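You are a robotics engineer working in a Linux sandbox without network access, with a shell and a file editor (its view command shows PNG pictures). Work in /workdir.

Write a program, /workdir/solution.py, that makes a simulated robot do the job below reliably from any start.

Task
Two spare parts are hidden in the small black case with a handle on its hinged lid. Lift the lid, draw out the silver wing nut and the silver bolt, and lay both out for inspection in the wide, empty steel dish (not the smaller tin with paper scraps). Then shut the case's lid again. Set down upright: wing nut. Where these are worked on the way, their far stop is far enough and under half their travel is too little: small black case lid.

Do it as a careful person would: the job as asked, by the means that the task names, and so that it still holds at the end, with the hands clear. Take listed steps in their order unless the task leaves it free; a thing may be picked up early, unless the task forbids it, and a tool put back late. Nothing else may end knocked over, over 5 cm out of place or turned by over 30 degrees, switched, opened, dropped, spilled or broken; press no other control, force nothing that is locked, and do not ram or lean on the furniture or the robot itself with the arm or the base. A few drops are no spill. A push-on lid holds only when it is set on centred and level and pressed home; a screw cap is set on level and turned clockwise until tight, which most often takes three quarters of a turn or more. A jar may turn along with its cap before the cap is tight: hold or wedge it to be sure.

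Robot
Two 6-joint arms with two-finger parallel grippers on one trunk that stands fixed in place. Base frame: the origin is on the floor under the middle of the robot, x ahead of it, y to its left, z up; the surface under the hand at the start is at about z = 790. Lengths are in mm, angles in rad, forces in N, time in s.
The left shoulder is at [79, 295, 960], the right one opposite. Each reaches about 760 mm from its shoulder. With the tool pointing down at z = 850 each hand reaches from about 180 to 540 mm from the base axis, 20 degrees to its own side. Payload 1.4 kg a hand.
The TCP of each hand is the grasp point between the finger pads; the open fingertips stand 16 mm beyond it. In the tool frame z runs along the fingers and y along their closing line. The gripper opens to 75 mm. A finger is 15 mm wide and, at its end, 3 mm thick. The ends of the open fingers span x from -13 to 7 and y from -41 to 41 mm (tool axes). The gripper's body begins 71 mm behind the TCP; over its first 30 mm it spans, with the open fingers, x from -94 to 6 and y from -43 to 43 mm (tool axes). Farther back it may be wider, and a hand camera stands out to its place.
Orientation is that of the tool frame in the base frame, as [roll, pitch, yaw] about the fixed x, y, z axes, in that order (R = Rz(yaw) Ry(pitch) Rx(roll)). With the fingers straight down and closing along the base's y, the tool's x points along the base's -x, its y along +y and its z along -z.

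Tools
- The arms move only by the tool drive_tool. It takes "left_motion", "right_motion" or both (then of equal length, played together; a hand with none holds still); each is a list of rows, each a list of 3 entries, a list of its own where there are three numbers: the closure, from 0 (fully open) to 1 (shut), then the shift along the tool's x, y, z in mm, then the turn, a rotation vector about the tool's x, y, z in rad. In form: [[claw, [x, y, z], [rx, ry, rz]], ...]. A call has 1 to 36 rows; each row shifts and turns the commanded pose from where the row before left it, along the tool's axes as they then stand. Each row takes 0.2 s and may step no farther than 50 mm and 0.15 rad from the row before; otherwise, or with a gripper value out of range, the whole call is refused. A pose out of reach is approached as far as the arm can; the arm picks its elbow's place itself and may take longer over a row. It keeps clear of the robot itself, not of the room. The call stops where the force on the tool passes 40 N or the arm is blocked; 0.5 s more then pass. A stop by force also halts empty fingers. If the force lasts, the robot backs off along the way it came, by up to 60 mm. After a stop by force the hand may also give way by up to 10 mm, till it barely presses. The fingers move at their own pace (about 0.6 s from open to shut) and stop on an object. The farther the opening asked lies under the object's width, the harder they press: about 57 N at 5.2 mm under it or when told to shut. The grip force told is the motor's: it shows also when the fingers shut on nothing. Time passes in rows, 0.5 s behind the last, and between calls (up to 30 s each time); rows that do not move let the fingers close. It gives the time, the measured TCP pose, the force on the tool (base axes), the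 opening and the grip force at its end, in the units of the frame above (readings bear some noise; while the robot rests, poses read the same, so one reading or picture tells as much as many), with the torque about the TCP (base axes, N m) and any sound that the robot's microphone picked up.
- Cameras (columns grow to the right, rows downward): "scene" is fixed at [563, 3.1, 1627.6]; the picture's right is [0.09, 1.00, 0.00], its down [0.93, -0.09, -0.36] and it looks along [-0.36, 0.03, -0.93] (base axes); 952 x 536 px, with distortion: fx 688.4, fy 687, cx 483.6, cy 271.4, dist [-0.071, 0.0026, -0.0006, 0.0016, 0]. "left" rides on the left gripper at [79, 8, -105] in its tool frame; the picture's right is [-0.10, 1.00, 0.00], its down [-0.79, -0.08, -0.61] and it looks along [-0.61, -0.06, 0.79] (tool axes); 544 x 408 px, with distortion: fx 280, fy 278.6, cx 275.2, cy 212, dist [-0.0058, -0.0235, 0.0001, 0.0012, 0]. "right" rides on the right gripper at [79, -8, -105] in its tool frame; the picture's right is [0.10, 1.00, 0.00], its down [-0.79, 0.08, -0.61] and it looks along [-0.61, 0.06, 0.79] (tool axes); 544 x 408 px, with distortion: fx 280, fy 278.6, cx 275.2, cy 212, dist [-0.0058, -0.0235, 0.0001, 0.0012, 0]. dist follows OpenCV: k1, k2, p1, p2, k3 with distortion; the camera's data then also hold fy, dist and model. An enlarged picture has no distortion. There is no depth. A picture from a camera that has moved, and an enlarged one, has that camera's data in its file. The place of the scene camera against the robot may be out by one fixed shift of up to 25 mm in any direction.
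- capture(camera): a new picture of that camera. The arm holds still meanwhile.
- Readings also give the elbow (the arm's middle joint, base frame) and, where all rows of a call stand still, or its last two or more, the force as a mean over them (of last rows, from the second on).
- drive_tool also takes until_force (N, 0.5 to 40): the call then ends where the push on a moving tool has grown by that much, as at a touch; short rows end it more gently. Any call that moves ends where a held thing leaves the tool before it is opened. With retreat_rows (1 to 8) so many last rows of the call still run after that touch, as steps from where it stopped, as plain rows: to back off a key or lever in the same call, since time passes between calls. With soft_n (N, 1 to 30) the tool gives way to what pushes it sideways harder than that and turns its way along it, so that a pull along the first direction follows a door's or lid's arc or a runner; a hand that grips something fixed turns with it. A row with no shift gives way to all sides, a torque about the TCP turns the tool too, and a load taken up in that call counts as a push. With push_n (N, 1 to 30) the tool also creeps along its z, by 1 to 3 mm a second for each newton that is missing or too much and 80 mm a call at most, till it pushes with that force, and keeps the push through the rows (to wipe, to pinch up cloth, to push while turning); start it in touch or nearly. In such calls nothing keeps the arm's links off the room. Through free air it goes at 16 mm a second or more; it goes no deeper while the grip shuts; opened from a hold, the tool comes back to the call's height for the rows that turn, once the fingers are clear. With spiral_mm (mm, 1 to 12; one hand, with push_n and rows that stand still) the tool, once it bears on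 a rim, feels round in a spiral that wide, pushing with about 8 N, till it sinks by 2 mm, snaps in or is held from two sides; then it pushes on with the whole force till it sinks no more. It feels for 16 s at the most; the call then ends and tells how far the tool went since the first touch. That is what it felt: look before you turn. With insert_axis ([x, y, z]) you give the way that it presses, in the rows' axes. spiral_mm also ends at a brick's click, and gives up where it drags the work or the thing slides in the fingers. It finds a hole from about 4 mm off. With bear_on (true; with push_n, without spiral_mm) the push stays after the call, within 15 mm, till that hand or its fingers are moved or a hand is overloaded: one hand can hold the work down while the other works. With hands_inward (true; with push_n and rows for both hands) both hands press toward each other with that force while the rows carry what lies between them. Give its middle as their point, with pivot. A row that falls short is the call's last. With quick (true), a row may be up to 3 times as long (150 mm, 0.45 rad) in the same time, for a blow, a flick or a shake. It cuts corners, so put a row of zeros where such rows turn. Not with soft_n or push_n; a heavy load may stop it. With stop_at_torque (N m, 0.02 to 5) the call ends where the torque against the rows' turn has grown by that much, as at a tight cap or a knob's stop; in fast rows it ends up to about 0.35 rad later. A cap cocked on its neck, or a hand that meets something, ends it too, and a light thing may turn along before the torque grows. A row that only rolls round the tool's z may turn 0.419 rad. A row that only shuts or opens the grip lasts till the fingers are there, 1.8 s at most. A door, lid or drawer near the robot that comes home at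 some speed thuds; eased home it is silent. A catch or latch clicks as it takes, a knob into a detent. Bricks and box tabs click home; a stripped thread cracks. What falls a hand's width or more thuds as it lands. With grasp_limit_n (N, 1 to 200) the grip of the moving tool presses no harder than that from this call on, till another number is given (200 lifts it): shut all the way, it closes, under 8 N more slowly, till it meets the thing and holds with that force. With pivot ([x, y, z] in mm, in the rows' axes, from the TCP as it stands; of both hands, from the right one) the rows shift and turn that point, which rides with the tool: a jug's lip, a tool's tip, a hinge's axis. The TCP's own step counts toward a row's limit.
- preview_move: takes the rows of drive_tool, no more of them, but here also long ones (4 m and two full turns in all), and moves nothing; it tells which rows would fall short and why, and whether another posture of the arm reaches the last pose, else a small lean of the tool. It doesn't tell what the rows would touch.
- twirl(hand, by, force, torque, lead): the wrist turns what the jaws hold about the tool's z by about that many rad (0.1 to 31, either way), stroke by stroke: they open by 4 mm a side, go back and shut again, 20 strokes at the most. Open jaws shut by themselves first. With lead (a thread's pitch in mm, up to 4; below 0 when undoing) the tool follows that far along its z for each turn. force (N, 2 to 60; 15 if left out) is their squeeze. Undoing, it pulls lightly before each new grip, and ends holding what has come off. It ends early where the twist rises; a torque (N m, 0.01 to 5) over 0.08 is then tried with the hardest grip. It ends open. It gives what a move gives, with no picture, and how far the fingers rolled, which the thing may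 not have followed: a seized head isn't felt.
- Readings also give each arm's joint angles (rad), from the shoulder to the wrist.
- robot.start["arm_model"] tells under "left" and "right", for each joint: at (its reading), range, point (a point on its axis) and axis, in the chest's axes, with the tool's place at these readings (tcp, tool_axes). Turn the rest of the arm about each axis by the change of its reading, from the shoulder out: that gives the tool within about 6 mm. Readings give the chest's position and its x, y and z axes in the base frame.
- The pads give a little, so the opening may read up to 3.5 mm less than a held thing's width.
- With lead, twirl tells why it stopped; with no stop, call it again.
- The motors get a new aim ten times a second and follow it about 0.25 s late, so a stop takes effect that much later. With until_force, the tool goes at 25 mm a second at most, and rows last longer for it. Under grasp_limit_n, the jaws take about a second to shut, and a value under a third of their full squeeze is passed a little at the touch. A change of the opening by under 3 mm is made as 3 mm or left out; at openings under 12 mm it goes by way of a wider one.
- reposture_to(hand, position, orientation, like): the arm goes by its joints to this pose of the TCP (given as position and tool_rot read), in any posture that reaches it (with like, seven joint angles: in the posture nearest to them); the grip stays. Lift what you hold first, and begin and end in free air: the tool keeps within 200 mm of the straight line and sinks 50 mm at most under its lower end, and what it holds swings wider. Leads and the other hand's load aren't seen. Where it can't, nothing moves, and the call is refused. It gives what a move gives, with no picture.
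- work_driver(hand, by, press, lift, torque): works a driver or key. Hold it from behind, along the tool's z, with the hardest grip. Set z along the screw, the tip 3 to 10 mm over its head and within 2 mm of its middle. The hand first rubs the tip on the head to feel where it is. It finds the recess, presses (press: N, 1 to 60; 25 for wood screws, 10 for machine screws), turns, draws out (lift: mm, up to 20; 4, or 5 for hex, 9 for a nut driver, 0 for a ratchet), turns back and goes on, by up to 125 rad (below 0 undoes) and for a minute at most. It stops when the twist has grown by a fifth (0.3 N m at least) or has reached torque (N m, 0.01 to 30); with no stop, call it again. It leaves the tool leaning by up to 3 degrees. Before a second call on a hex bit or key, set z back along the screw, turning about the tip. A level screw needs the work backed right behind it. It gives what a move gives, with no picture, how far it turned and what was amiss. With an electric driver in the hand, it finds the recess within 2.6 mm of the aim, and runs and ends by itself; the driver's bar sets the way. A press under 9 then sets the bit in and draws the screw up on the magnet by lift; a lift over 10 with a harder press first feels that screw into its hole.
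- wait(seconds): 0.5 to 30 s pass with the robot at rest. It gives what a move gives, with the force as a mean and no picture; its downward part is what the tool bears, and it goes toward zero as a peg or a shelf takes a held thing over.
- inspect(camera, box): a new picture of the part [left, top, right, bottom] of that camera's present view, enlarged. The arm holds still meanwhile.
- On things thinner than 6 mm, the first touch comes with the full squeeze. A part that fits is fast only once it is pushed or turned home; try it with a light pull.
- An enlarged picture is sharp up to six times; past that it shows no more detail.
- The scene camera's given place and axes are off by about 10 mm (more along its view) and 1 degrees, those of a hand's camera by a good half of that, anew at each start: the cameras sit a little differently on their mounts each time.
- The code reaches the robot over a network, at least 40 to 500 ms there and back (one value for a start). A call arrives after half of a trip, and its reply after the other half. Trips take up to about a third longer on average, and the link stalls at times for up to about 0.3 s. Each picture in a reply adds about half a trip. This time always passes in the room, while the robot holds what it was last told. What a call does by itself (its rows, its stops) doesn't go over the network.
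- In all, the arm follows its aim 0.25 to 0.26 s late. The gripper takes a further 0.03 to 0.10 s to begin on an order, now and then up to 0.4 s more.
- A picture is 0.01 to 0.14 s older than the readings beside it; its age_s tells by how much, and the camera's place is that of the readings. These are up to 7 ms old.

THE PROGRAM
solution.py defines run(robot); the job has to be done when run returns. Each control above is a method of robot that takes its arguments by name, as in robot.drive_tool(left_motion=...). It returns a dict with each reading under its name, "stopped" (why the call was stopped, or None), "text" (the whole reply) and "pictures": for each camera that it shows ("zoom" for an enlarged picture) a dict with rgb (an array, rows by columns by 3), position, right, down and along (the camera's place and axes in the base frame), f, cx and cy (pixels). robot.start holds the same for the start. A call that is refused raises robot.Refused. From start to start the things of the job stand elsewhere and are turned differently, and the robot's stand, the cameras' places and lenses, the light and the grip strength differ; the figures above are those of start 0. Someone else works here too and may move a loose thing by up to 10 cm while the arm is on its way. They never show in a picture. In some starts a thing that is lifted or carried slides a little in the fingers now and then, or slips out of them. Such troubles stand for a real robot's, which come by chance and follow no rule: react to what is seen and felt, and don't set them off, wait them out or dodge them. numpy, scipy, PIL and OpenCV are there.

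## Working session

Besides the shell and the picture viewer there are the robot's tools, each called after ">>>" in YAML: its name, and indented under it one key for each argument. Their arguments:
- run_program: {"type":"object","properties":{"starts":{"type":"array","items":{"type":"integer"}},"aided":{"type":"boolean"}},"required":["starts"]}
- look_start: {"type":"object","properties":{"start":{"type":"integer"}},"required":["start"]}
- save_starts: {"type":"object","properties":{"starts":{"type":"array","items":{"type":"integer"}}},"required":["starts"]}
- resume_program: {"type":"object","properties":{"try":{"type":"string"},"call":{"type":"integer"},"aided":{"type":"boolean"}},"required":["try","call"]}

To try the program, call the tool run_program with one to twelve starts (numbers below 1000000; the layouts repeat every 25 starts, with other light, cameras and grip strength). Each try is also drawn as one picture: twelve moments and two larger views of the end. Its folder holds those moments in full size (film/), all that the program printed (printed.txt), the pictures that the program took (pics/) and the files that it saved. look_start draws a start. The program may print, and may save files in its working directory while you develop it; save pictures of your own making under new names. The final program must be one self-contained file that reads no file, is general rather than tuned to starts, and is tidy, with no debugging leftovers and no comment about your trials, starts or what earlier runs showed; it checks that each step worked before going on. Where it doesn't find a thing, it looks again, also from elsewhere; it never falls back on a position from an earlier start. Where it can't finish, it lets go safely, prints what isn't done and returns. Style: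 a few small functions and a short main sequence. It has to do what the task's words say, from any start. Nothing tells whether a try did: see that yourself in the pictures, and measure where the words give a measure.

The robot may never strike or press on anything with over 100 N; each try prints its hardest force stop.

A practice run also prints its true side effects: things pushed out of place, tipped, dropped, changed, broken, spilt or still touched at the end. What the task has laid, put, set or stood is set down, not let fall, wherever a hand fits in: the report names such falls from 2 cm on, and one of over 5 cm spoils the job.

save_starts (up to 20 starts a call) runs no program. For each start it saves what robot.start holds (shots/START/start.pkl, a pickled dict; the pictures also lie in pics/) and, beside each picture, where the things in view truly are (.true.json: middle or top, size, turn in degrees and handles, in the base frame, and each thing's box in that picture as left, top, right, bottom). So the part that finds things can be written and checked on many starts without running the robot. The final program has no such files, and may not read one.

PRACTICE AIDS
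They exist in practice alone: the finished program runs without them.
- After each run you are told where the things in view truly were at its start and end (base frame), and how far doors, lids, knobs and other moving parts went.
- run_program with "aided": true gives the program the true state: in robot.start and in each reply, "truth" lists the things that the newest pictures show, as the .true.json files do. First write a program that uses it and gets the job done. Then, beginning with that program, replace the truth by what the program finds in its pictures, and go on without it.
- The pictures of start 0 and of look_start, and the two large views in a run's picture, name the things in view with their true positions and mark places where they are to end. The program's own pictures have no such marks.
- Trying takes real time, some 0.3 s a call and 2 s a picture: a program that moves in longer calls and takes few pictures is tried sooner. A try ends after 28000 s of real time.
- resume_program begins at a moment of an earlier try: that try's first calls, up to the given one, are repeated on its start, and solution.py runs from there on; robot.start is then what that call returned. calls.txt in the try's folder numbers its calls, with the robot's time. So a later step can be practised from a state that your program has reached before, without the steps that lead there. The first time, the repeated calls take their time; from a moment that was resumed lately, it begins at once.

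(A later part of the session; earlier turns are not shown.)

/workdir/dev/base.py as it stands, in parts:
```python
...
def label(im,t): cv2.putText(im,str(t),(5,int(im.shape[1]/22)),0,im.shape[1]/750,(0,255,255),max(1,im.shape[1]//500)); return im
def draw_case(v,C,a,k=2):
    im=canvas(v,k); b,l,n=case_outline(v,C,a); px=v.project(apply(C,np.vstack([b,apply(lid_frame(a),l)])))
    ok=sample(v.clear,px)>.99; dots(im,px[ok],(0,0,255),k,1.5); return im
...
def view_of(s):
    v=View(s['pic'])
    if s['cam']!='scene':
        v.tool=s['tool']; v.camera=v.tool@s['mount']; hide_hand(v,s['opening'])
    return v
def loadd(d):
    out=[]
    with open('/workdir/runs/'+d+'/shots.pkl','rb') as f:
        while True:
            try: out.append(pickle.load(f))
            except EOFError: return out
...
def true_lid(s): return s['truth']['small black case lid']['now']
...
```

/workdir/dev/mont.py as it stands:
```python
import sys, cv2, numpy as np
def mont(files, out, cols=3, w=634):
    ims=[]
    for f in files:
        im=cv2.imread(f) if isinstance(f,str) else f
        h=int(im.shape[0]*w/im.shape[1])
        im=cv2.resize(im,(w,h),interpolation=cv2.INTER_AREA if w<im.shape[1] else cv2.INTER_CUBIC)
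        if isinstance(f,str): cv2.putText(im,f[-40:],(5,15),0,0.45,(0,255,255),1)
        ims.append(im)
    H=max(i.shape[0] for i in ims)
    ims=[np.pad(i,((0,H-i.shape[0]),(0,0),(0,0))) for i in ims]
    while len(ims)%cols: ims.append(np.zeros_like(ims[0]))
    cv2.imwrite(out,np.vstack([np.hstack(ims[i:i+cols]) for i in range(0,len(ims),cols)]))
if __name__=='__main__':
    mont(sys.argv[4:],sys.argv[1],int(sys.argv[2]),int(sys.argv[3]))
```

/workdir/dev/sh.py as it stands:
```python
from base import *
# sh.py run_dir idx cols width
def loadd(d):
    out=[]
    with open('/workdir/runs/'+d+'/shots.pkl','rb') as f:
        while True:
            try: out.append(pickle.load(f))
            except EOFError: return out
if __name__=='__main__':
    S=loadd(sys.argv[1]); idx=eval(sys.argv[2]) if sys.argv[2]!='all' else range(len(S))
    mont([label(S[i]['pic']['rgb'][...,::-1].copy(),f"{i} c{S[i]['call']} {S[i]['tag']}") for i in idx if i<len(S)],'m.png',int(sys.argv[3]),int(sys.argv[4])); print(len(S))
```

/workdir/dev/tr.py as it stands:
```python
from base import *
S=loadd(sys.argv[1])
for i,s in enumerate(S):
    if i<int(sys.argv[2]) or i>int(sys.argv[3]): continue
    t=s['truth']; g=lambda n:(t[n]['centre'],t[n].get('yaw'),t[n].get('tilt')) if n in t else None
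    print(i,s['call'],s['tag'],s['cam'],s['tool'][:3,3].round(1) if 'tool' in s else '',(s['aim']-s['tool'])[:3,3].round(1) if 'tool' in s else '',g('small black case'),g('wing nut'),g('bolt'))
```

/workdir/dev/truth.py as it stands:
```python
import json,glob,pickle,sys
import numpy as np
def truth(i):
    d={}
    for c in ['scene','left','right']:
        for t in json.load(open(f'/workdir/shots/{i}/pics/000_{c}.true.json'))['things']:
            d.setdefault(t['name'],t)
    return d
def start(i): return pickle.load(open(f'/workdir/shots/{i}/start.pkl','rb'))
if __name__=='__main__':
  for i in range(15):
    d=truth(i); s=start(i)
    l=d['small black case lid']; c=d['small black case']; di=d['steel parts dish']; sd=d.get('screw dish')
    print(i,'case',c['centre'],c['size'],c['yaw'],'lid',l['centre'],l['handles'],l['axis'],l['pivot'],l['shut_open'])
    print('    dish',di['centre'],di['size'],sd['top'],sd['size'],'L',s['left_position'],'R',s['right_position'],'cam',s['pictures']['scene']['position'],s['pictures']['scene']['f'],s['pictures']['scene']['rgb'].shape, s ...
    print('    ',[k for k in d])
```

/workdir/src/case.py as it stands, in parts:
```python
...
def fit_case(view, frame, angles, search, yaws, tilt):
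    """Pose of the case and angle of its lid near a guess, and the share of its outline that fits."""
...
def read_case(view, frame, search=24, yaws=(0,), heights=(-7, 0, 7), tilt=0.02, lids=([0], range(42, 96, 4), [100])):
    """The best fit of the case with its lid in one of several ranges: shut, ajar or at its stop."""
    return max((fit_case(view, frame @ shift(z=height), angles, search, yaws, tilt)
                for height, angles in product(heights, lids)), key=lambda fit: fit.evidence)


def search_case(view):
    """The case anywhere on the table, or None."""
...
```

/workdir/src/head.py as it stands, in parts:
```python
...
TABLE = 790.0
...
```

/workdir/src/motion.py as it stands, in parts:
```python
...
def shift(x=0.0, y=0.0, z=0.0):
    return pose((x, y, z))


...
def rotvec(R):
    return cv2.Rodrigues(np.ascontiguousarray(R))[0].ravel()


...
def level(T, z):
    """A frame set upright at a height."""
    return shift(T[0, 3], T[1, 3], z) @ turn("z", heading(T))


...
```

>>> run_program:
  starts: [7,2,26,33,34,35,36,37]
  aided: true

```text
start 7: the program ran to its end; ended at 295 s after 173 calls; force stops 0; side effects: none; picture: runs/027_start7/film.png
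truly, at the start (base frame, mm): small black case lid middle [451.0, 100.0, 835.0], turned to -0.0 degrees (shut 0.0, open 100.0); screw dish top [435.0, -217.0, 804.0], turned -121.0 degrees; small black case middle [450.0, 100.0, 808.0], turned -90.0 degrees; steel parts dish middle [435.0, -217.0, 811.0], turned -121.0 degrees; short white plate middle [615.0, 330.0, 795.0], turned 1.0 degrees; batch card middle [615.0, 40.0, 791.0], turned -87.0 degrees; liner paper wad middle [610.0, -241.0, 801.0]
truly, at the end (base frame, mm): small black case lid middle [460.0, 100.0, 835.0], turned to -0.0 degrees (shut 0.0, open 100.0); wing nut middle [437.0, -193.0, 814.0], turned -162.0 degrees; screw dish top [435.0, -217.0, 804.0], turned -121.0 degrees; bolt middle [430.0, -238.0, 813.0], turned 178.0 degrees; steel parts dish middle [435.0, -217.0, 811.0], turned -121.0 degrees; small black case middle [459.0, 100.0, 808.0], turned -87.0 degrees; short white plate middle [615.0, 330.0, 795.0], turned 1.0 degrees
truly, parts that move: small black case lid turns from 0 (shut) to 100 (open) degrees: -0 at the start, -0 to 100 on the way, -0 at the end
Trouble: the case is not where it was.
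Trouble: the left arm does not reach [533. 115. 878.].
   [call 162 heard: thud]
Done.
cpu 53

start 2: the program ran to its end; ended at 168 s after 119 calls; force stops 0; side effects: none; picture: runs/027_start2/film.png
truly, at the start (base frame, mm): small black case lid middle [451.0, 150.0, 835.0], turned to -0.0 degrees (shut 0.0, open 100.0); screw dish top [410.0, -122.0, 804.0], turned -172.0 degrees; steel parts dish middle [410.0, -122.0, 811.0], turned -172.0 degrees; small black case middle [450.0, 150.0, 808.0], turned -90.0 degrees; short white plate middle [615.0, 380.0, 795.0], turned 1.0 degrees; batch card middle [615.0, 90.0, 791.0], turned -87.0 degrees; liner paper wad middle [610.0, -191.0, 801.0]; scrap tin middle [630.0, -200.0, 820.0], turned -90.0 degrees
truly, at the end (base frame, mm): small black case lid middle [465.0, 147.0, 835.0], turned to -0.0 degrees (shut 0.0, open 100.0); wing nut middle [399.0, -102.0, 814.0], turned -39.0 degrees; screw dish top [410.0, -122.0, 804.0], turned -172.0 degrees; bolt middle [397.0, -131.0, 812.0], turned -44.0 degrees; small black case middle [465.0, 147.0, 808.0], turned -88.0 degrees; steel parts dish middle [410.0, -122.0, 811.0], turned -172.0 degrees; short white plate middle [615.0, 380.0, 795.0], turned 1.0 degrees
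truly, parts that move: small black case lid turns from 0 (shut) to 100 (open) degrees: -0 at the start, -0 to 100 on the way, -0 at the end
Done.
cpu 14

start 26: the program ran to its end; ended at 261 s after 218 calls; force stops 0; side effects: none; picture: runs/027_start26/film.png
truly, at the start (base frame, mm): small black case lid middle [451.0, 150.0, 835.0], turned to -0.0 degrees (shut 0.0, open 100.0); screw dish top [397.0, -190.0, 804.0], turned 152.0 degrees; small black case middle [450.0, 150.0, 808.0], turned -90.0 degrees; steel parts dish middle [397.0, -190.0, 811.0], turned 152.0 degrees; batch card middle [615.0, 90.0, 791.0], turned -87.0 degrees; short white plate middle [615.0, 380.0, 795.0], turned 1.0 degrees; liner paper wad middle [610.0, -191.0, 801.0]; scrap tin middle [630.0, -200.0, 820.0], turned -90.0 degrees
truly, at the end (base frame, mm): small black case lid middle [458.0, 150.0, 835.0], turned to -0.0 degrees (shut 0.0, open 100.0); wing nut middle [396.0, -170.0, 814.0], turned -161.0 degrees; screw dish top [397.0, -190.0, 804.0], turned 152.0 degrees; bolt middle [397.0, -213.0, 813.0], turned 178.0 degrees; steel parts dish middle [397.0, -190.0, 811.0], turned 152.0 degrees; small black case middle [457.0, 150.0, 808.0], turned -89.0 degrees
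truly, parts that move: small black case lid turns from 0 (shut) to 100 (open) degrees: -0 at the start, -0 to 100 on the way, -0 at the end
   [call 207 heard: thud]
Done.
cpu 24

start 33: the program ran to its end; ended at 67 s after 31 calls; force stops 0; side effects: parts case was pushed out of place; picture: runs/027_start33/film.png
truly, at the start (base frame, mm): small black case lid middle [401.0, 100.0, 835.0], turned to -0.0 degrees (shut 0.0, open 100.0); screw dish top [320.0, -167.0, 804.0], turned 153.0 degrees; steel parts dish middle [320.0, -167.0, 811.0], turned 153.0 degrees; small black case middle [400.0, 100.0, 808.0], turned -90.0 degrees; short white plate middle [565.0, 330.0, 795.0], turned 1.0 degrees; batch card middle [565.0, 40.0, 791.0], turned -87.0 degrees; scrap tin middle [580.0, -250.0, 820.0], turned -90.0 degrees
truly, at the end (base frame, mm): small black case lid middle [483.0, 87.0, 835.0], turned to -0.0 degrees (shut 0.0, open 100.0); screw dish top [320.0, -167.0, 804.0], turned 153.0 degrees; steel parts dish middle [320.0, -167.0, 811.0], turned 153.0 degrees; short white plate middle [565.0, 330.0, 795.0], turned 1.0 degrees; scrap tin middle [580.0, -250.0, 820.0], turned -90.0 degrees
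truly, parts that move: small black case lid turns from 0 (shut) to 100 (open) degrees: -0 at the start, -0 to 8.6 on the way, -0 at the end; start button slides from 0 (shut) to 5 (open) mm: -0 at the start, -0 to -0 on the way, -0 at the end; stop button slides from 0 (shut) to 5 (open) mm: -0 at the start, -0 to -0 on the way, -0 at the end; jog button slides from 0 (shut) to 5 (open) mm: -0 at the start, -0 to -0 on the way, -0 at the end
   [call 13 heard: thud]
   [call 15 heard: thud]
Trouble: the case is not where it was.
Trouble: there is no free way for the left arm to [472.  59. 945.].
Trouble: there is no free way for the left arm to [472.  59. 945.].
Trouble: there is no free way for the left arm to [472.  59. 945.].
Trouble: there is no free way for the left arm to [472.  59. 945.].
Trouble: there is no free way for the left arm to [472.  59. 945.].
Trouble: there is no free way for the left arm to [472.  59. 945.].
Trouble: there is no free way for the left arm to [472.  59. 945.].
Trouble: there is no free way for the left arm to [472.  59. 945.].
Trouble: there is no free way for the left arm to [472.  59. 945.].
Trouble: there is no free way for the left arm to [472.  59. 945.].
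Trouble: there is no free way for the left arm to [472.  59. 945.].
Trouble: there is no free way for the left arm to [472.  59. 945.].
Trouble: there is no free way for the left arm to [472.  59. 945.].
Not done: the wing nut is not laid out in the dish; the bolt is not laid out in the dish.
cpu 30

start 34: the program ran to its end; ended at 183 s after 128 calls; force stops 0; side effects: none; picture: runs/027_start34/film.png
truly, at the start (base frame, mm): small black case lid middle [400.0, 100.0, 835.0], turned to -0.0 degrees (shut 0.0, open 100.0); screw dish top [361.0, -253.0, 804.0], turned 68.0 degrees; small black case middle [400.0, 100.0, 808.0], turned -90.0 degrees; steel parts dish middle [361.0, -253.0, 811.0], turned 68.0 degrees; short white plate middle [565.0, 330.0, 795.0], turned 1.0 degrees; batch card middle [565.0, 40.0, 791.0], turned -87.0 degrees; liner paper wad middle [560.0, -240.0, 801.0]; scrap tin middle [580.0, -250.0, 820.0], turned -90.0 degrees; liner paper wad middle [578.0, -270.0, 803.0]; liner paper wad middle [599.0, -243.0, 799.0]; rubber stamp middle [710.0, 80.0, 829.0], turned -90.0 degrees
truly, at the end (base frame, mm): small black case lid middle [406.0, 102.0, 835.0], turned to -0.0 degrees (shut 0.0, open 100.0); wing nut middle [363.0, -276.0, 814.0], turned -174.0 degrees; screw dish top [361.0, -253.0, 804.0], turned 68.0 degrees; bolt middle [348.0, -230.0, 813.0], turned -177.0 degrees; steel parts dish middle [361.0, -253.0, 811.0], turned 68.0 degrees; short white plate middle [565.0, 330.0, 795.0], turned 1.0 degrees
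truly, parts that move: small black case lid turns from 0 (shut) to 100 (open) degrees: -0 at the start, -0 to 100 on the way, -0 at the end
   [call 117 heard: thud]
Done.
cpu 16

start 35: the program ran to its end; ended at 133 s after 117 calls; force stops 0; side effects: none; picture: runs/027_start35/film.png
truly, at the start (base frame, mm): small black case lid middle [401.0, 150.0, 835.0], turned to -0.0 degrees (shut 0.0, open 100.0); screw dish top [366.0, -109.0, 804.0], turned 158.0 degrees; steel parts dish middle [366.0, -109.0, 811.0], turned 158.0 degrees; small black case middle [400.0, 150.0, 808.0], turned -90.0 degrees; short white plate middle [565.0, 380.0, 795.0], turned 1.0 degrees; batch card middle [565.0, 90.0, 791.0], turned -87.0 degrees; liner paper wad middle [560.0, -191.0, 801.0]; scrap tin middle [580.0, -200.0, 820.0], turned -90.0 degrees; liner paper wad middle [578.0, -220.0, 803.0]; liner paper wad middle [599.0, -193.0, 799.0]
truly, at the end (base frame, mm): small black case lid middle [414.0, 148.0, 835.0], turned to -0.0 degrees (shut 0.0, open 100.0); wing nut middle [349.0, -92.0, 814.0], turned -61.0 degrees; screw dish top [366.0, -109.0, 804.0], turned 158.0 degrees; bolt middle [400.0, -100.0, 812.0], turned -63.0 degrees; small black case middle [414.0, 148.0, 808.0], turned -90.0 degrees; short white plate middle [565.0, 380.0, 795.0], turned 1.0 degrees; steel parts dish middle [366.0, -109.0, 811.0], turned 158.0 degrees
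truly, parts that move: small black case lid turns from 0 (shut) to 100 (open) degrees: -0 at the start, -0 to 100 on the way, -0 at the end
   [call 106 heard: thud]
Done.
cpu 15

start 36: the program ran to its end; ended at 376 s after 293 calls; force stops 0; side effects: none; picture: runs/027_start36/film.png
truly, at the start (base frame, mm): small black case lid middle [450.0, 100.0, 835.0], turned to -0.0 degrees (shut 0.0, open 100.0); screw dish top [414.0, -225.0, 804.0], turned 92.0 degrees; steel parts dish middle [414.0, -225.0, 811.0], turned 92.0 degrees; small black case middle [450.0, 100.0, 808.0], turned -90.0 degrees; liner paper wad middle [610.0, -240.0, 801.0]; batch card middle [615.0, 40.0, 791.0], turned -87.0 degrees; scrap tin middle [630.0, -250.0, 820.0], turned -90.0 degrees; liner paper wad middle [628.0, -270.0, 803.0]; liner paper wad middle [649.0, -243.0, 799.0]; short white plate middle [615.0, 330.0, 795.0], turned 1.0 degrees
truly, at the end (base frame, mm): small black case lid middle [469.0, 102.0, 835.0], turned to -0.0 degrees (shut 0.0, open 100.0); wing nut middle [416.0, -248.0, 814.0], turned -177.0 degrees; screw dish top [414.0, -225.0, 804.0], turned 92.0 degrees; bolt middle [408.0, -205.0, 813.0], turned 1.0 degrees; steel parts dish middle [414.0, -225.0, 811.0], turned 92.0 degrees
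truly, parts that move: small black case lid turns from 0 (shut) to 100 (open) degrees: -0 at the start, -0 to 100 on the way, -0 at the end
Trouble: the bolt is not where it was set down.
Trouble: the bolt is not to be seen.
Trouble: the bolt is not to be seen.
Trouble: the bolt is not to be seen.
Trouble: the bolt is not to be seen.
Done.
cpu 52

start 37: the program ran to its end; ended at 142 s after 125 calls; force stops 0; side effects: none; picture: runs/027_start37/film.png
truly, at the start (base frame, mm): small black case lid middle [451.0, 150.0, 835.0], turned to -0.0 degrees (shut 0.0, open 100.0); screw dish top [377.0, -75.0, 804.0], turned 12.0 degrees; steel parts dish middle [377.0, -75.0, 811.0], turned 12.0 degrees; small black case middle [450.0, 150.0, 808.0], turned -90.0 degrees; short white plate middle [615.0, 380.0, 795.0], turned 1.0 degrees; scrap tin middle [630.0, -200.0, 820.0], turned -90.0 degrees; batch card middle [615.0, 90.0, 791.0], turned -87.0 degrees
truly, at the end (base frame, mm): small black case lid middle [469.0, 148.0, 835.0], turned to -0.0 degrees (shut 0.0, open 100.0); wing nut middle [355.0, -77.0, 814.0], turned -59.0 degrees; screw dish top [377.0, -75.0, 804.0], turned 12.0 degrees; bolt middle [378.0, -41.0, 813.0], turned 0.0 degrees; steel parts dish middle [377.0, -75.0, 811.0], turned 12.0 degrees
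truly, parts that move: small black case lid turns from 0 (shut) to 100 (open) degrees: -0 at the start, -0 to 100 on the way, -0 at the end; start button slides from 0 (shut) to 5 (open) mm: -0 at the start, -0 to -0 on the way, -0 at the end; stop button slides from 0 (shut) to 5 (open) mm: -0 at the start, -0 to -0 on the way, -0 at the end
   [call 114 heard: thud]
Done.
cpu 13
```

```bash
cd /workdir && head -22 runs/027_start33/log.txt | cut -c1-200; cd dev; python3 tr.py 027_start33 0 6 | cut -c1-140; python3 sh.py 027_start33 "range(0,6)" 3 640
```

```text
> survey  call 0
> locate wing nut call 3
> view_case  call 3
  case left 0.94 0 [ 25.3   9.6 -20.1]
> raise_by_handle  call 5
  case left 0.73 0 [ 12.9 -12.8   2.6]
   [call 9 LAG left [ -5.8   4.5 -19.8] rot 3.3 at [407.8  55.2 885. ] q [0.834, 0.431, 0.0, 2.08, -0.031, 2.121, -0.993]]
   [call 10 LAG left [ -5.6   4.3 -16.1] rot 2.6 at [407.6  55.4 881.3] q [0.833, 0.44, 0.0, 2.079, -0.028, 2.114, -0.998]]
> lead_handle  call 10
  case left 0.06 42 [24.4 13.4 -9.5]
   lidtruth 8.6 [455.0, 85.0, 808.0]
> lead_handle  call 12
   [call 13 heard: thud]
   lidtruth -0.0 [482.0, 87.0, 808.0]
   [call 15 heard: thud]
   lidtruth -0.0 [483.0, 87.0, 808.0]
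> swing_by_edge  call 15
  case left 0.19 93 [17.1 10.5 -3.9]
   lidtruth -0.0 [483.0, 87.0, 808.0]
Trouble: the case is not where it was.
> survey  call 17
> locate wing nut call 19
0 3 survey  scene   ([400.0, 100.0, 808.0], -90.0, 0) None None
1 5 view_case  left [387.1  72.4 946.2] [ 1.8 -2.2 -1.2] ([400.0, 100.0, 808.0], -90.0, 0) None None
2 7 raise_by_handle  left [355.9  73.5 903.1] [-1.9  2.5  0.4] ([400.0, 100.0, 808.0], -90.0, 0) None None
3 12 lead_handle  left [450.4  56.9 887.8] [ 2.9  0.2 -1.8] ([455.0, 85.0, 808.0], -70.0, 0) None None
4 17 swing_by_edge  left [415.7  57.7 941.3] [0.4 0.7 5. ] ([483.0, 87.0, 808.0], -58.0, 0) None None
5 19 survey  scene   ([483.0, 87.0, 808.0], -58.0, 0) None None
6 20 survey  scene   ([483.0, 87.0, 808.0], -58.0, 0) None None
16
```

View /workdir/dev/m.png

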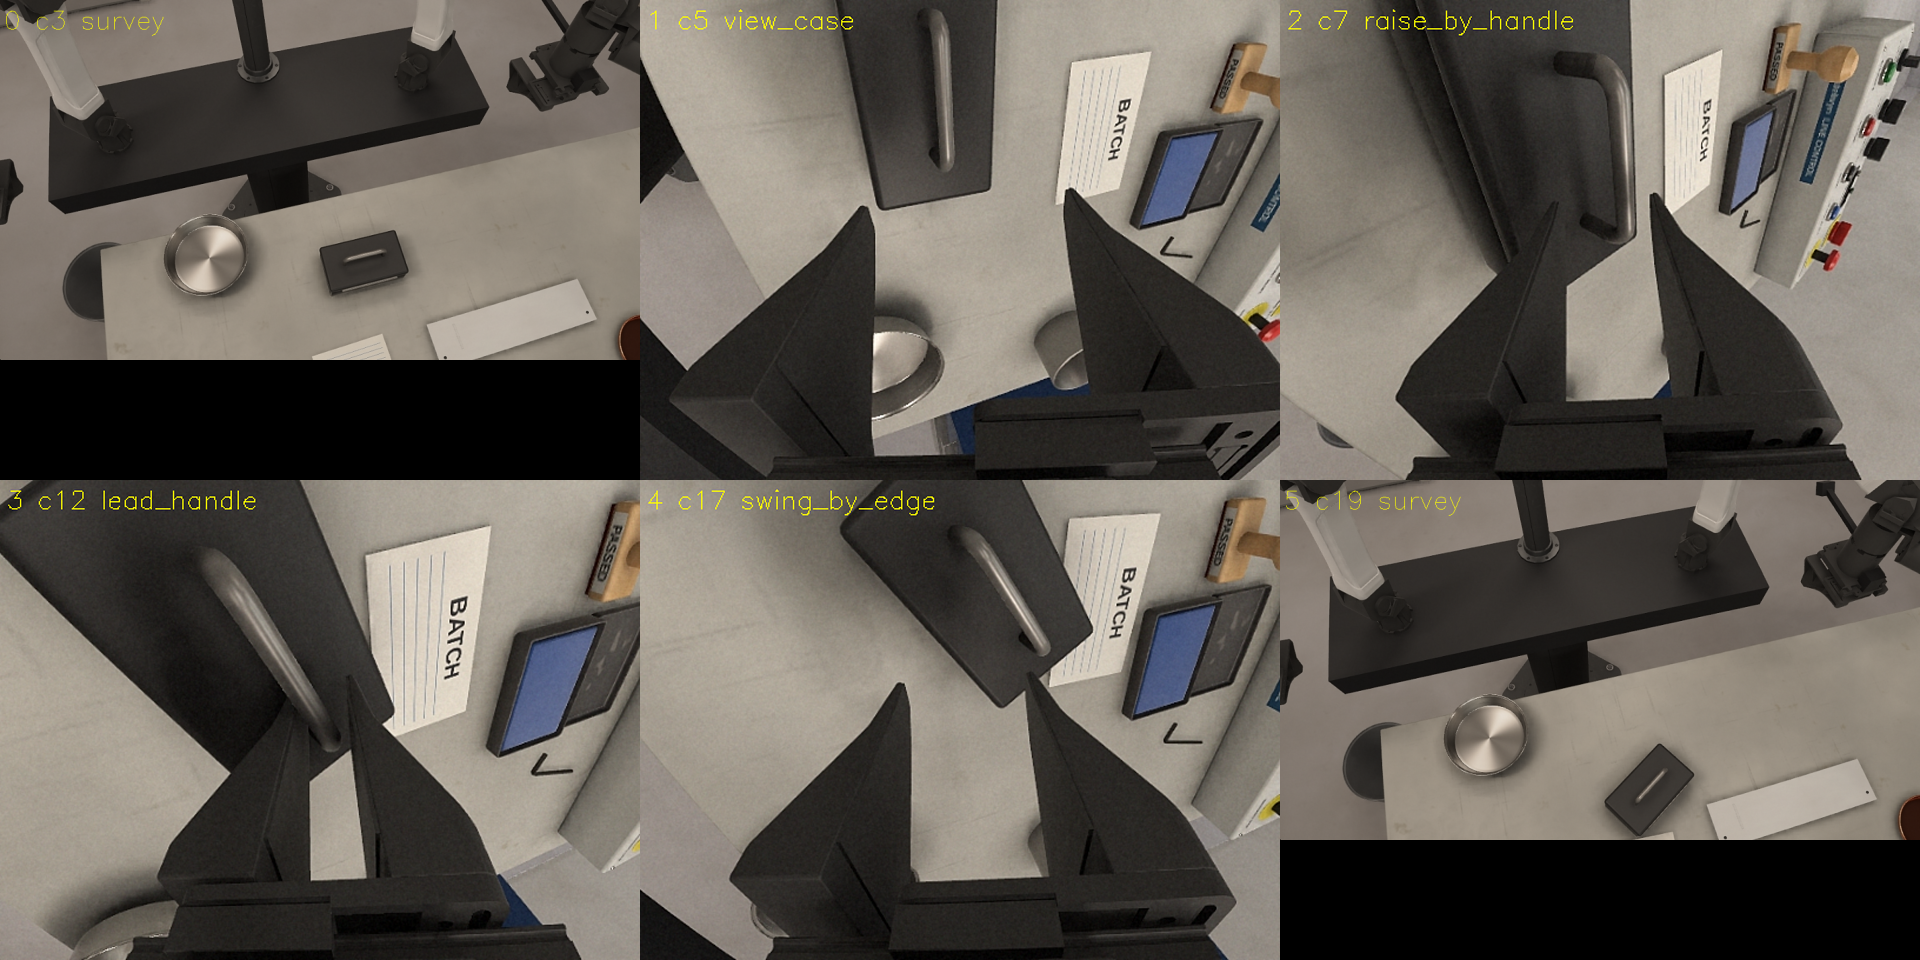

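```bash
cd /workdir/dev && cat > t33.py <<'E'
from base import *
S=loadd('027_start33'); ims=[]
f=search_case(view_of(S[0])); print(f.frame[:3,3],f.share); C=level(f.frame,TABLE)
v=view_of(S[1]); f1=read_case(v,C,search=48, yaws=(-8, 0, 8), heights=(-20,-10,0,10,20), tilt=0.04); print(f1.share,f1.evidence,(f1.frame-C)[:3,3],np.degrees(rotvec(f1.frame[:3,:3])))
ims.append(draw_case(v,f1.frame,f1.lid))
for h in range(-40,31,10):
    g=fit_case(v,C@shift(z=h),[0],48,(-8,0,8),.04); print(h,round(g.share,2),round(g.evidence),(g.frame-C)[:3,3],np.degrees(rotvec(g.frame[:3,:3])))
C1=shift(*(C-f1.frame)[:3,3])@f1.frame
v=view_of(S[2]); f2=read_case(v,C1); print(f2.share,f2.evidence,(f2.frame-C1)[:3,3],np.degrees(rotvec(f2.frame[:3,:3])))
ims.append(draw_case(v,f2.frame,f2.lid))
best=None
for h in range(-30,31,10):
    g=fit_case(v,level(C1,TABLE)@shift(z=h),[0],48,(-8,0,8),.04); print(h,round(g.share,2),round(g.evidence),(g.frame-C1)[:3,3],np.degrees(rotvec(g.frame[:3,:3])))
    if best is None or g.evidence>best.evidence: best=g
ims.append(draw_case(v,best.frame,0))
print(S[1]['mount'],S[1]['pic']['position'],S[1]['tool'])
mont(ims,'m.png',3,660)
E
python3 t33.py
```

```text
[388.94  75.18 785.1 ] 1.0
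0.9375 134.26363137690913 [ 25.25   9.65 -20.09] [ 0.85  0.22 -3.97]
-40 0.94 145 [ 32.69  -1.58 -39.54] [-0.07  0.83 -4.41]
-30 0.94 140 [ 28.76   4.07 -29.67] [-0.06  0.84 -4.41]
-20 0.94 134 [ 25.25   9.65 -20.09] [ 0.85  0.22 -3.97]
-10 1.0 127 [15.74 23.27  3.75] [ 0.52  0.28 -4.12]
0 1.0 127 [15.64 23.42  3.99] [ 0.66  0.31 -4.05]
10 1.0 126 [15.49 23.56  4.21] [ 0.69  0.45 -4.04]
20 1.0 127 [15.35 23.73  4.51] [ 0.75  0.52 -4.02]
30 0.58 64 [ 5.38 38.29 29.95] [ 0.85  0.18 -3.95]
0.7297297297297297 120.08703539371248 [ 12.92 -12.77   2.61] [ 1.16  0.49 -3.83]
-30 0.65 117 [ 22.22 -34.27 -18.19] [-0.58  0.34 -3.23]
-20 0.81 110 [ 35.67 -36.86 -19.47] [ 0.56  0.75 -3.75]
-10 0.67 119 [ 20.19 -32.98 -16.49] [ 0.38  0.18 -3.03]
0 0.34 84 [  5.8  -31.82   2.07] [ 0.73 -0.04  3.05]
10 0.38 113 [-4.96 -1.24 12.31] [0.27 0.   3.28]
20 0.9 114 [ 0.52  5.89 19.27] [ 0.29 -1.52  0.42]
30 0.0 89 [-11.14  12.8   30.  ] [ 0.    0.   -3.97]
[[ -0.09  -0.79  -0.61  66.56]
 [  1.    -0.07  -0.06   6.15]
 [  0.01  -0.61   0.79 -95.49]
 [  0.     0.     0.     1.  ]] [ 359.3  150.9 1047.6] [[ -0.     0.94   0.33 387.1 ]
 [  1.     0.    -0.    72.4 ]
 [ -0.     0.33  -0.94 946.2 ]
 [  0.     0.     0.     1.  ]]
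```

View /workdir/dev/m.png

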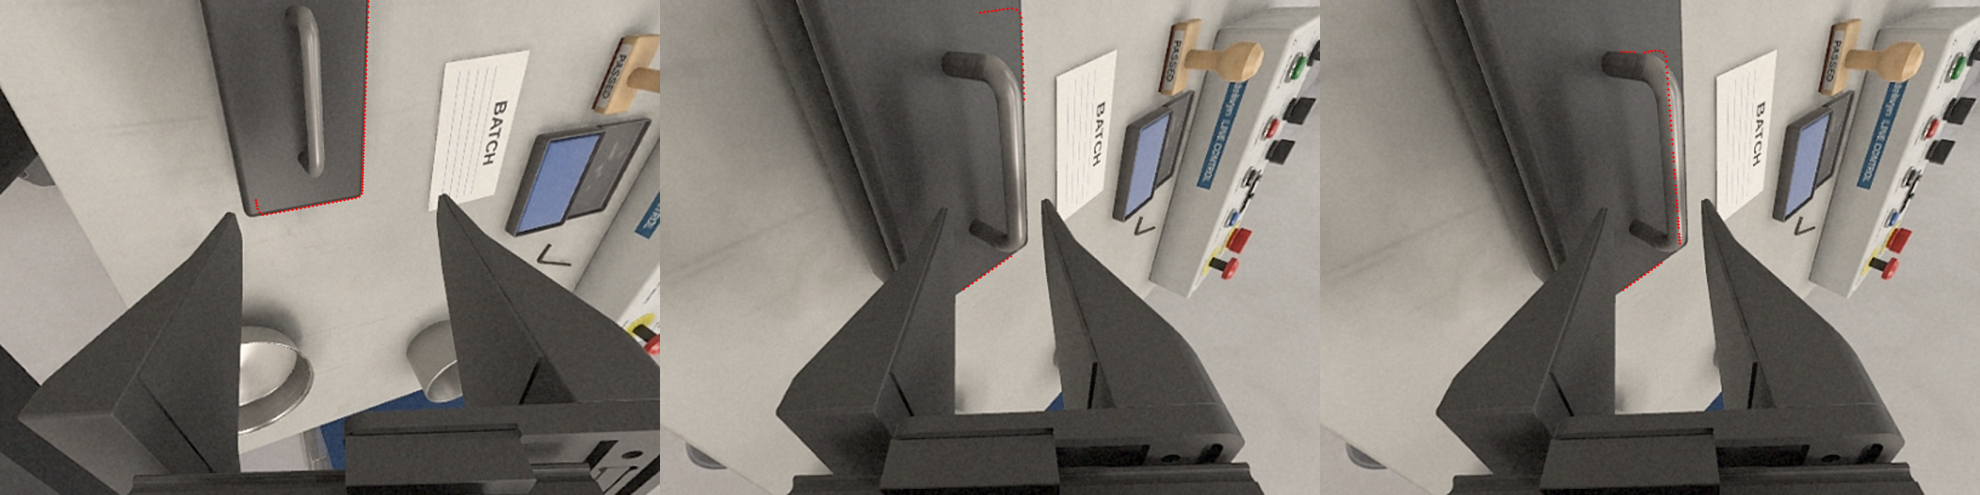

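```bash
cd /workdir && cat > dev/drift.py <<'E'
from base import *
import re
for d in sorted(glob.glob('/workdir/runs/%03d_*'%int(sys.argv[1]))):
    S=loadd(d.split('/')[-1]); last=None; out=[]; tag=''
    for s in S:
        c=s['truth'].get('small black case')
        if not c: continue
        p=np.array(c['centre'][:2])
        if last is not None and np.abs(p-last).max()>=2: out.append('%s>%s %s'%(tag[:9].strip(),s['tag'][:9].strip(),(p-last).astype(int)))
        last=p; tag=s['tag']
    print(d.split('_')[-1],'; '.join(out))
E
cd dev; python3 drift.py 27; cd ..; grep -h LAG runs/027_*/log.txt | cut -c1-170; grep -B6 -A3 Trouble runs/027_start7/log.txt | cut -c1-170; echo; grep -h -E "touch|miss|grip|lifted|^grasp" runs/027_start26/log.txt | cut -c1-150
```

```text
start2 pick wing>place [ 5 -1]; pick bolt>place [ 5 -1]; lower_by_>lead_hand [2 0]
start26 pick wing>place [2 0]; pick bolt>place [3 0]
start33 raise_by_>lead_hand [ 55 -15]; lead_hand>swing_by_ [28  2]
start34 pick wing>place [2 0]; pick bolt>pick bolt [1 2]
start35 pick wing>place [5 0]; pick bolt>place [ 5 -1]; lower_by_>lead_hand [2 0]
start36 pick wing>place [7 0]; pick bolt>place [4 1]; view_case>view_case [1 2]; lower_by_>lead_hand [2 0]; lead_hand>view_case [ 4 -1]
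start37 pick wing>place [7 0]; pick bolt>place [6 0]; lower_by_>lead_hand [ 2 -1]; lead_hand>view_case [ 2 -1]
start7 pick wing>place [4 0]; lead_hand>view_case [2 0]
   [call 9 LAG left [ -5.8   4.5 -19.8] rot 3.3 at [407.8  55.2 885. ] q [0.834, 0.431, 0.0, 2.08, -0.031, 2.121, -0.993]]
   [call 10 LAG left [ -5.6   4.3 -16.1] rot 2.6 at [407.6  55.4 881.3] q [0.833, 0.44, 0.0, 2.079, -0.028, 2.114, -0.998]]
> view_dish  call 24
  dish right 0.96 [ 11.3 -18.6  -1.8]
grasp wing nut right (0, 0, 5) [-171.7   14.9 -177.9] [ 416.3 -224.1] 0
> pick wing nut call 27
  case right 0.63 100 [ 6.1 -4.9 -2.8]
   truth [('wing nut', [451.0, 65.0, 804.0], -90.0, 0, [794.0, 813.0]), ('bolt', [451.0, 130.0, 803.0], -90.0, 0, [794.0, 811.0])]
Trouble: the case is not where it was.
> survey  call 30
grasp wing nut right (0, 0, 5) [-171.7   14.9 -177.9] [ 415.7 -224.2] 0
> view_dish  call 32
--
   lidtruth 85.0 [456.0, 100.0, 808.0]
> view_case  call 140
  case left 0.81 80 [-2.6 -3.2  4. ]
> lower_by_handle  call 142
  case left 0.88 72 [18.5 -2.9  8. ]
   lidtruth 85.0 [456.0, 100.0, 808.0]
Trouble: the left arm does not reach [533. 115. 878.].
> survey  call 144
> view_case  call 146
  case left 0.96 85 [ 9.5 -4.4 -6.3]

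grasp wing nut left (0, 0, 5) [175.9  15.   -1.1] [360. -60.] 0
  touch -11.0 reading [ 2.5 -0.1  9.3]
  miss 8.2 -1.0
  touch 0.1 reading [-0.2 -0.  -1.4]
  miss -0.4 -0.6
  grip 11.5
  lifted 11.5
  touched -8.8 [ 1.6 -0.7  8.7] 11.5
grasp wing nut right (0, 0, 5) [180.   5. 180.] [ 397.2 -170.4] 0
grasp wing nut right (0, 0, 5) [180.   5. 180.] [ 397.8 -170. ] 0
  touch 2.4 reading [-0.2  0.4 -2.7]
  miss -0.6 -1.9
  grip 11.5
  lifted 11.5
  touched 2.5 [-0.8  0.2 -2.5] 11.5
grasp bolt left (3, 0, 6) [176.    5.   -0.3] [360.   0.] 0
  touch -2.7 reading [ 0.1 -0.   1.4]
  miss 1.8 -0.4
  grip 8.4
  lifted 8.4
  touched 1.7 [-0.3 -0.1 -1.7] 8.4
grasp bolt right (3, 0, 6) [180.   5. 180.] [ 404.1 -213.7] 0
  touch -1.9 reading [ 0.5 -1.5  1.7]
  miss 3.2 -1.0
  grip 8.4
  lifted 8.4
  touched -1.3 [-0.7  0.5  1.3] 8.4
```

```bash
cd /workdir && sed -n '/pick bolt/,$p' runs/027_start36/log.txt | cut -c1-170 | head -120
```

```text
> pick bolt call 97
  case left 0.91 100 [ 2.6 -2.1 -0. ]
  part bolt case 24 0 0.6 [451.4 136.5 795.6] 91 0
  part bolt case 8 0 0.55 [452.6 136.8 795.4] 91 0
  touch -2.4 reading [-0.5 -0.1  1. ]
  part bolt case 10.370372607594504 0 0.45 [453.8 136.3 793.1] 90 0
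  miss -0.3 1.2
  grip 8.5
  lifted 8.5
   truth [('wing nut', [416.0, -248.0, 814.0], -177.0, 0, [804.0, 823.0]), ('bolt', [449.0, 133.0, 851.0], -88.0, 2, [841.0, 860.0])]
> place  call 117
  touched 2.4 [ 0.3  0.1 -2.4] 8.5
  part bolt table 18 None 0.37 [377.7  -1.6 791.3] 161 0
   truth [('wing nut', [416.0, -248.0, 814.0], -177.0, 0, [804.0, 823.0]), ('bolt', [384.0, -9.0, 799.0], -19.0, 0, [790.0, 807.0])]
Trouble: the bolt is not where it was set down.
> survey  call 132
> locate bolt call 134
  new thing [546. 114. 790.]
> view_case  call 135
  case left 0.96 101 [ 0.5  2.7 -1.3]
  part bolt table 30 None 0.28 [571.  151.8 790.9] -16 0
  new thing [546. 154. 790.]
  part bolt table 30 None 0.33 [541.9 146.  789.5] 155 0
  new thing [538.  66. 790.]
  part bolt table 30 None 0.28 [514.4  85.7 790.2] 91 0
  new thing [536. 210. 790.]
  part bolt table 30 None 0.3 [565.2 243.4 792.5] 92 0
> view_dish  call 145
  dish right 0.92 [ 1.1  3.2 -3. ]
  part bolt dish 54 None 0.38 [ 458.  -216.8  800.3] 92 0
> view_case  call 149
  case left 0.95 100 [-0.3 -0.   0.5]
  part bolt case 32 None 0.3 [469.3 166.7 794.2] -1 0
  part bolt case 32 None 0.44 [440.2  48.6 794.3] 177 0
Trouble: the bolt is not to be seen.
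> survey  call 154
> locate bolt call 156
  new thing [546. 114. 790.]
> view_case  call 157
  case left 0.93 102 [ 0.3 -0.  -1.5]
  part bolt table 30 None 0.3 [523.7 149.3 789.6] 92 0
  new thing [546. 154. 790.]
  part bolt table 30 None 0.29 [550.1 160.3 789.7] 174 0
  new thing [538.  66. 790.]
  part bolt table 30 None 0.27 [522.1  50.9 790. ] -96 0
  new thing [536. 210. 790.]
  part bolt table 30 None 0.41 [571.2 209.1 788.8] -93 0
> view_dish  call 167
  dish right 0.95 [-1.  -6.2 -0.1]
  part bolt dish 54 None 0.35 [ 354.6 -182.9  807.4] 62 0
> view_case  call 171
  case left 0.97 100 [-1.   0.   1.1]
  part bolt case 32 None 0.31 [467.2 167.2 794. ] 0 0
  part bolt case 32 None 0.43 [437.1  49.1 793.9] 178 0
Trouble: the bolt is not to be seen.
> survey  call 176
> locate bolt call 178
  new thing [546. 116. 790.]
> view_case  call 179
  case left 0.96 102 [-0.7 -0.2 -0.8]
  part bolt table 30 None 0.33 [518.8  82.9 789.7] -93 0
  new thing [546. 156. 790.]
  part bolt table 30 None 0.29 [549.2 159.3 789.4] 173 0
  new thing [538.  66. 790.]
  part bolt table 30 None 0.26 [518.2  48.3 789.8] -93 0
  new thing [536. 210. 790.]
  part bolt table 30 None 0.39 [570.9 212.5 788.4] -93 0
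> view_dish  call 189
  dish right 0.93 [0.2 3.9 0.4]
  part bolt dish 54 None 0.37 [ 457.9 -226.9  800.4] -93 0
> view_case  call 193
  case left 0.94 100 [-0.1  0.5  1.5]
  part bolt case 32 None 0.33 [469.3 168.5 794.1] -1 0
  part bolt case 32 None 0.42 [437.6  49.2 794.1] 177 0
Trouble: the bolt is not to be seen.
> survey  call 198
> locate bolt call 200
  new thing [546. 116. 790.]
> view_case  call 201
  case left 0.95 101 [ 0.6  0.7 -1.3]
  part bolt table 30 None 0.33 [580.4 143.2 790.3] -23 0
  new thing [546. 156. 790.]
  part bolt table 30 None 0.33 [541.6 143.8 789.8] 154 0
  new thing [538.  66. 790.]
  part bolt table 30 None 0.28 [514.9  85.5 790. ] 92 0
  new thing [536. 210. 790.]
  part bolt table 30 None 0.31 [565.4 245.7 792.6] 92 0
> view_dish  call 211
  dish right 0.92 [ 1.2  1.9 -1.2]
  part bolt dish 54 None 0.37 [ 458.4 -216.   800.2] 93 0
> view_case  call 215
  case left 0.98 101 [0.9 2.2 0.4]
  part bolt case 32 None 0.33 [468.8 170.5 794.4] 3 0
  part bolt case 32 None 0.39 [441.6  48.6 793.3] -180 0
Trouble: the bolt is not to be seen.
> view_case  call 220
  case left 0.99 100 [-0.1  1.3  0.9]
> swing_by_edge  call 222
  case left 0.97 100 [0.3 2.2 0.8]
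   lidtruth 74.5 [463.0, 103.0, 808.0]
> view_case  call 227
  case left 0.94 76 [-0.5 -3.5 -1.8]
> lower_by_handle  call 229
  case left 0.89 74 [2.6 3.7 4.6]
> lead_handle  call 233
  case left 0.95 45 [ 2.2 -4.4 -7.7]
   lidtruth 23.4 [465.0, 103.0, 808.0]
> lead_handle  call 235
   lidtruth -0.0 [469.0, 102.0, 808.0]
   lidtruth -0.0 [469.0, 102.0, 808.0]
> view_case  call 239
  case left 0.99 0 [1.1 1.1 4. ]
> review  call 241
> view_dish  call 241
  dish right 0.96 [-1.7 -5.8  1.6]
  part wing nut dish 14 None 0.72 [ 410.3 -249.2  802.7] 3 0
> locate bolt call 245
  new thing [362.  -4. 790.]
  part bolt table 30 None 0.6 [385.6 -25.8 788.9] 160 0
grasp bolt right (3, 0, 6) [180.   5.  -0.] [ 408.8 -204.9] 0
```

```bash
cd /workdir/dev
python3 - <<'E'
from base import *
ims=[]
for d in ['027_start7','027_start2','027_start26','027_start34','027_start36']:
    S=loadd(d)
    def first(tag,k=0,rev=False):
        L=[s for s in S if s['tag'].startswith(tag) and s['cam']=='left' and s['pic'].get('dist') is not None]
        return (L[::-1] if rev else L)[k]
    for s in (first('view_case'),first('raise_by'),first('lead_handle'),first('swing'),first('lower_by',0,True),first('lead_handle',0,True)):
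        im=(255*(s['pic']['rgb'][...,::-1]/255.)**.7).astype(np.uint8)
        ims.append(label(im.copy(),d[4:]+' '+s['tag']+' %d'%true_lid(s)))
mont(ims,'m.png',6,330)
E
```

```text
(no output)
```

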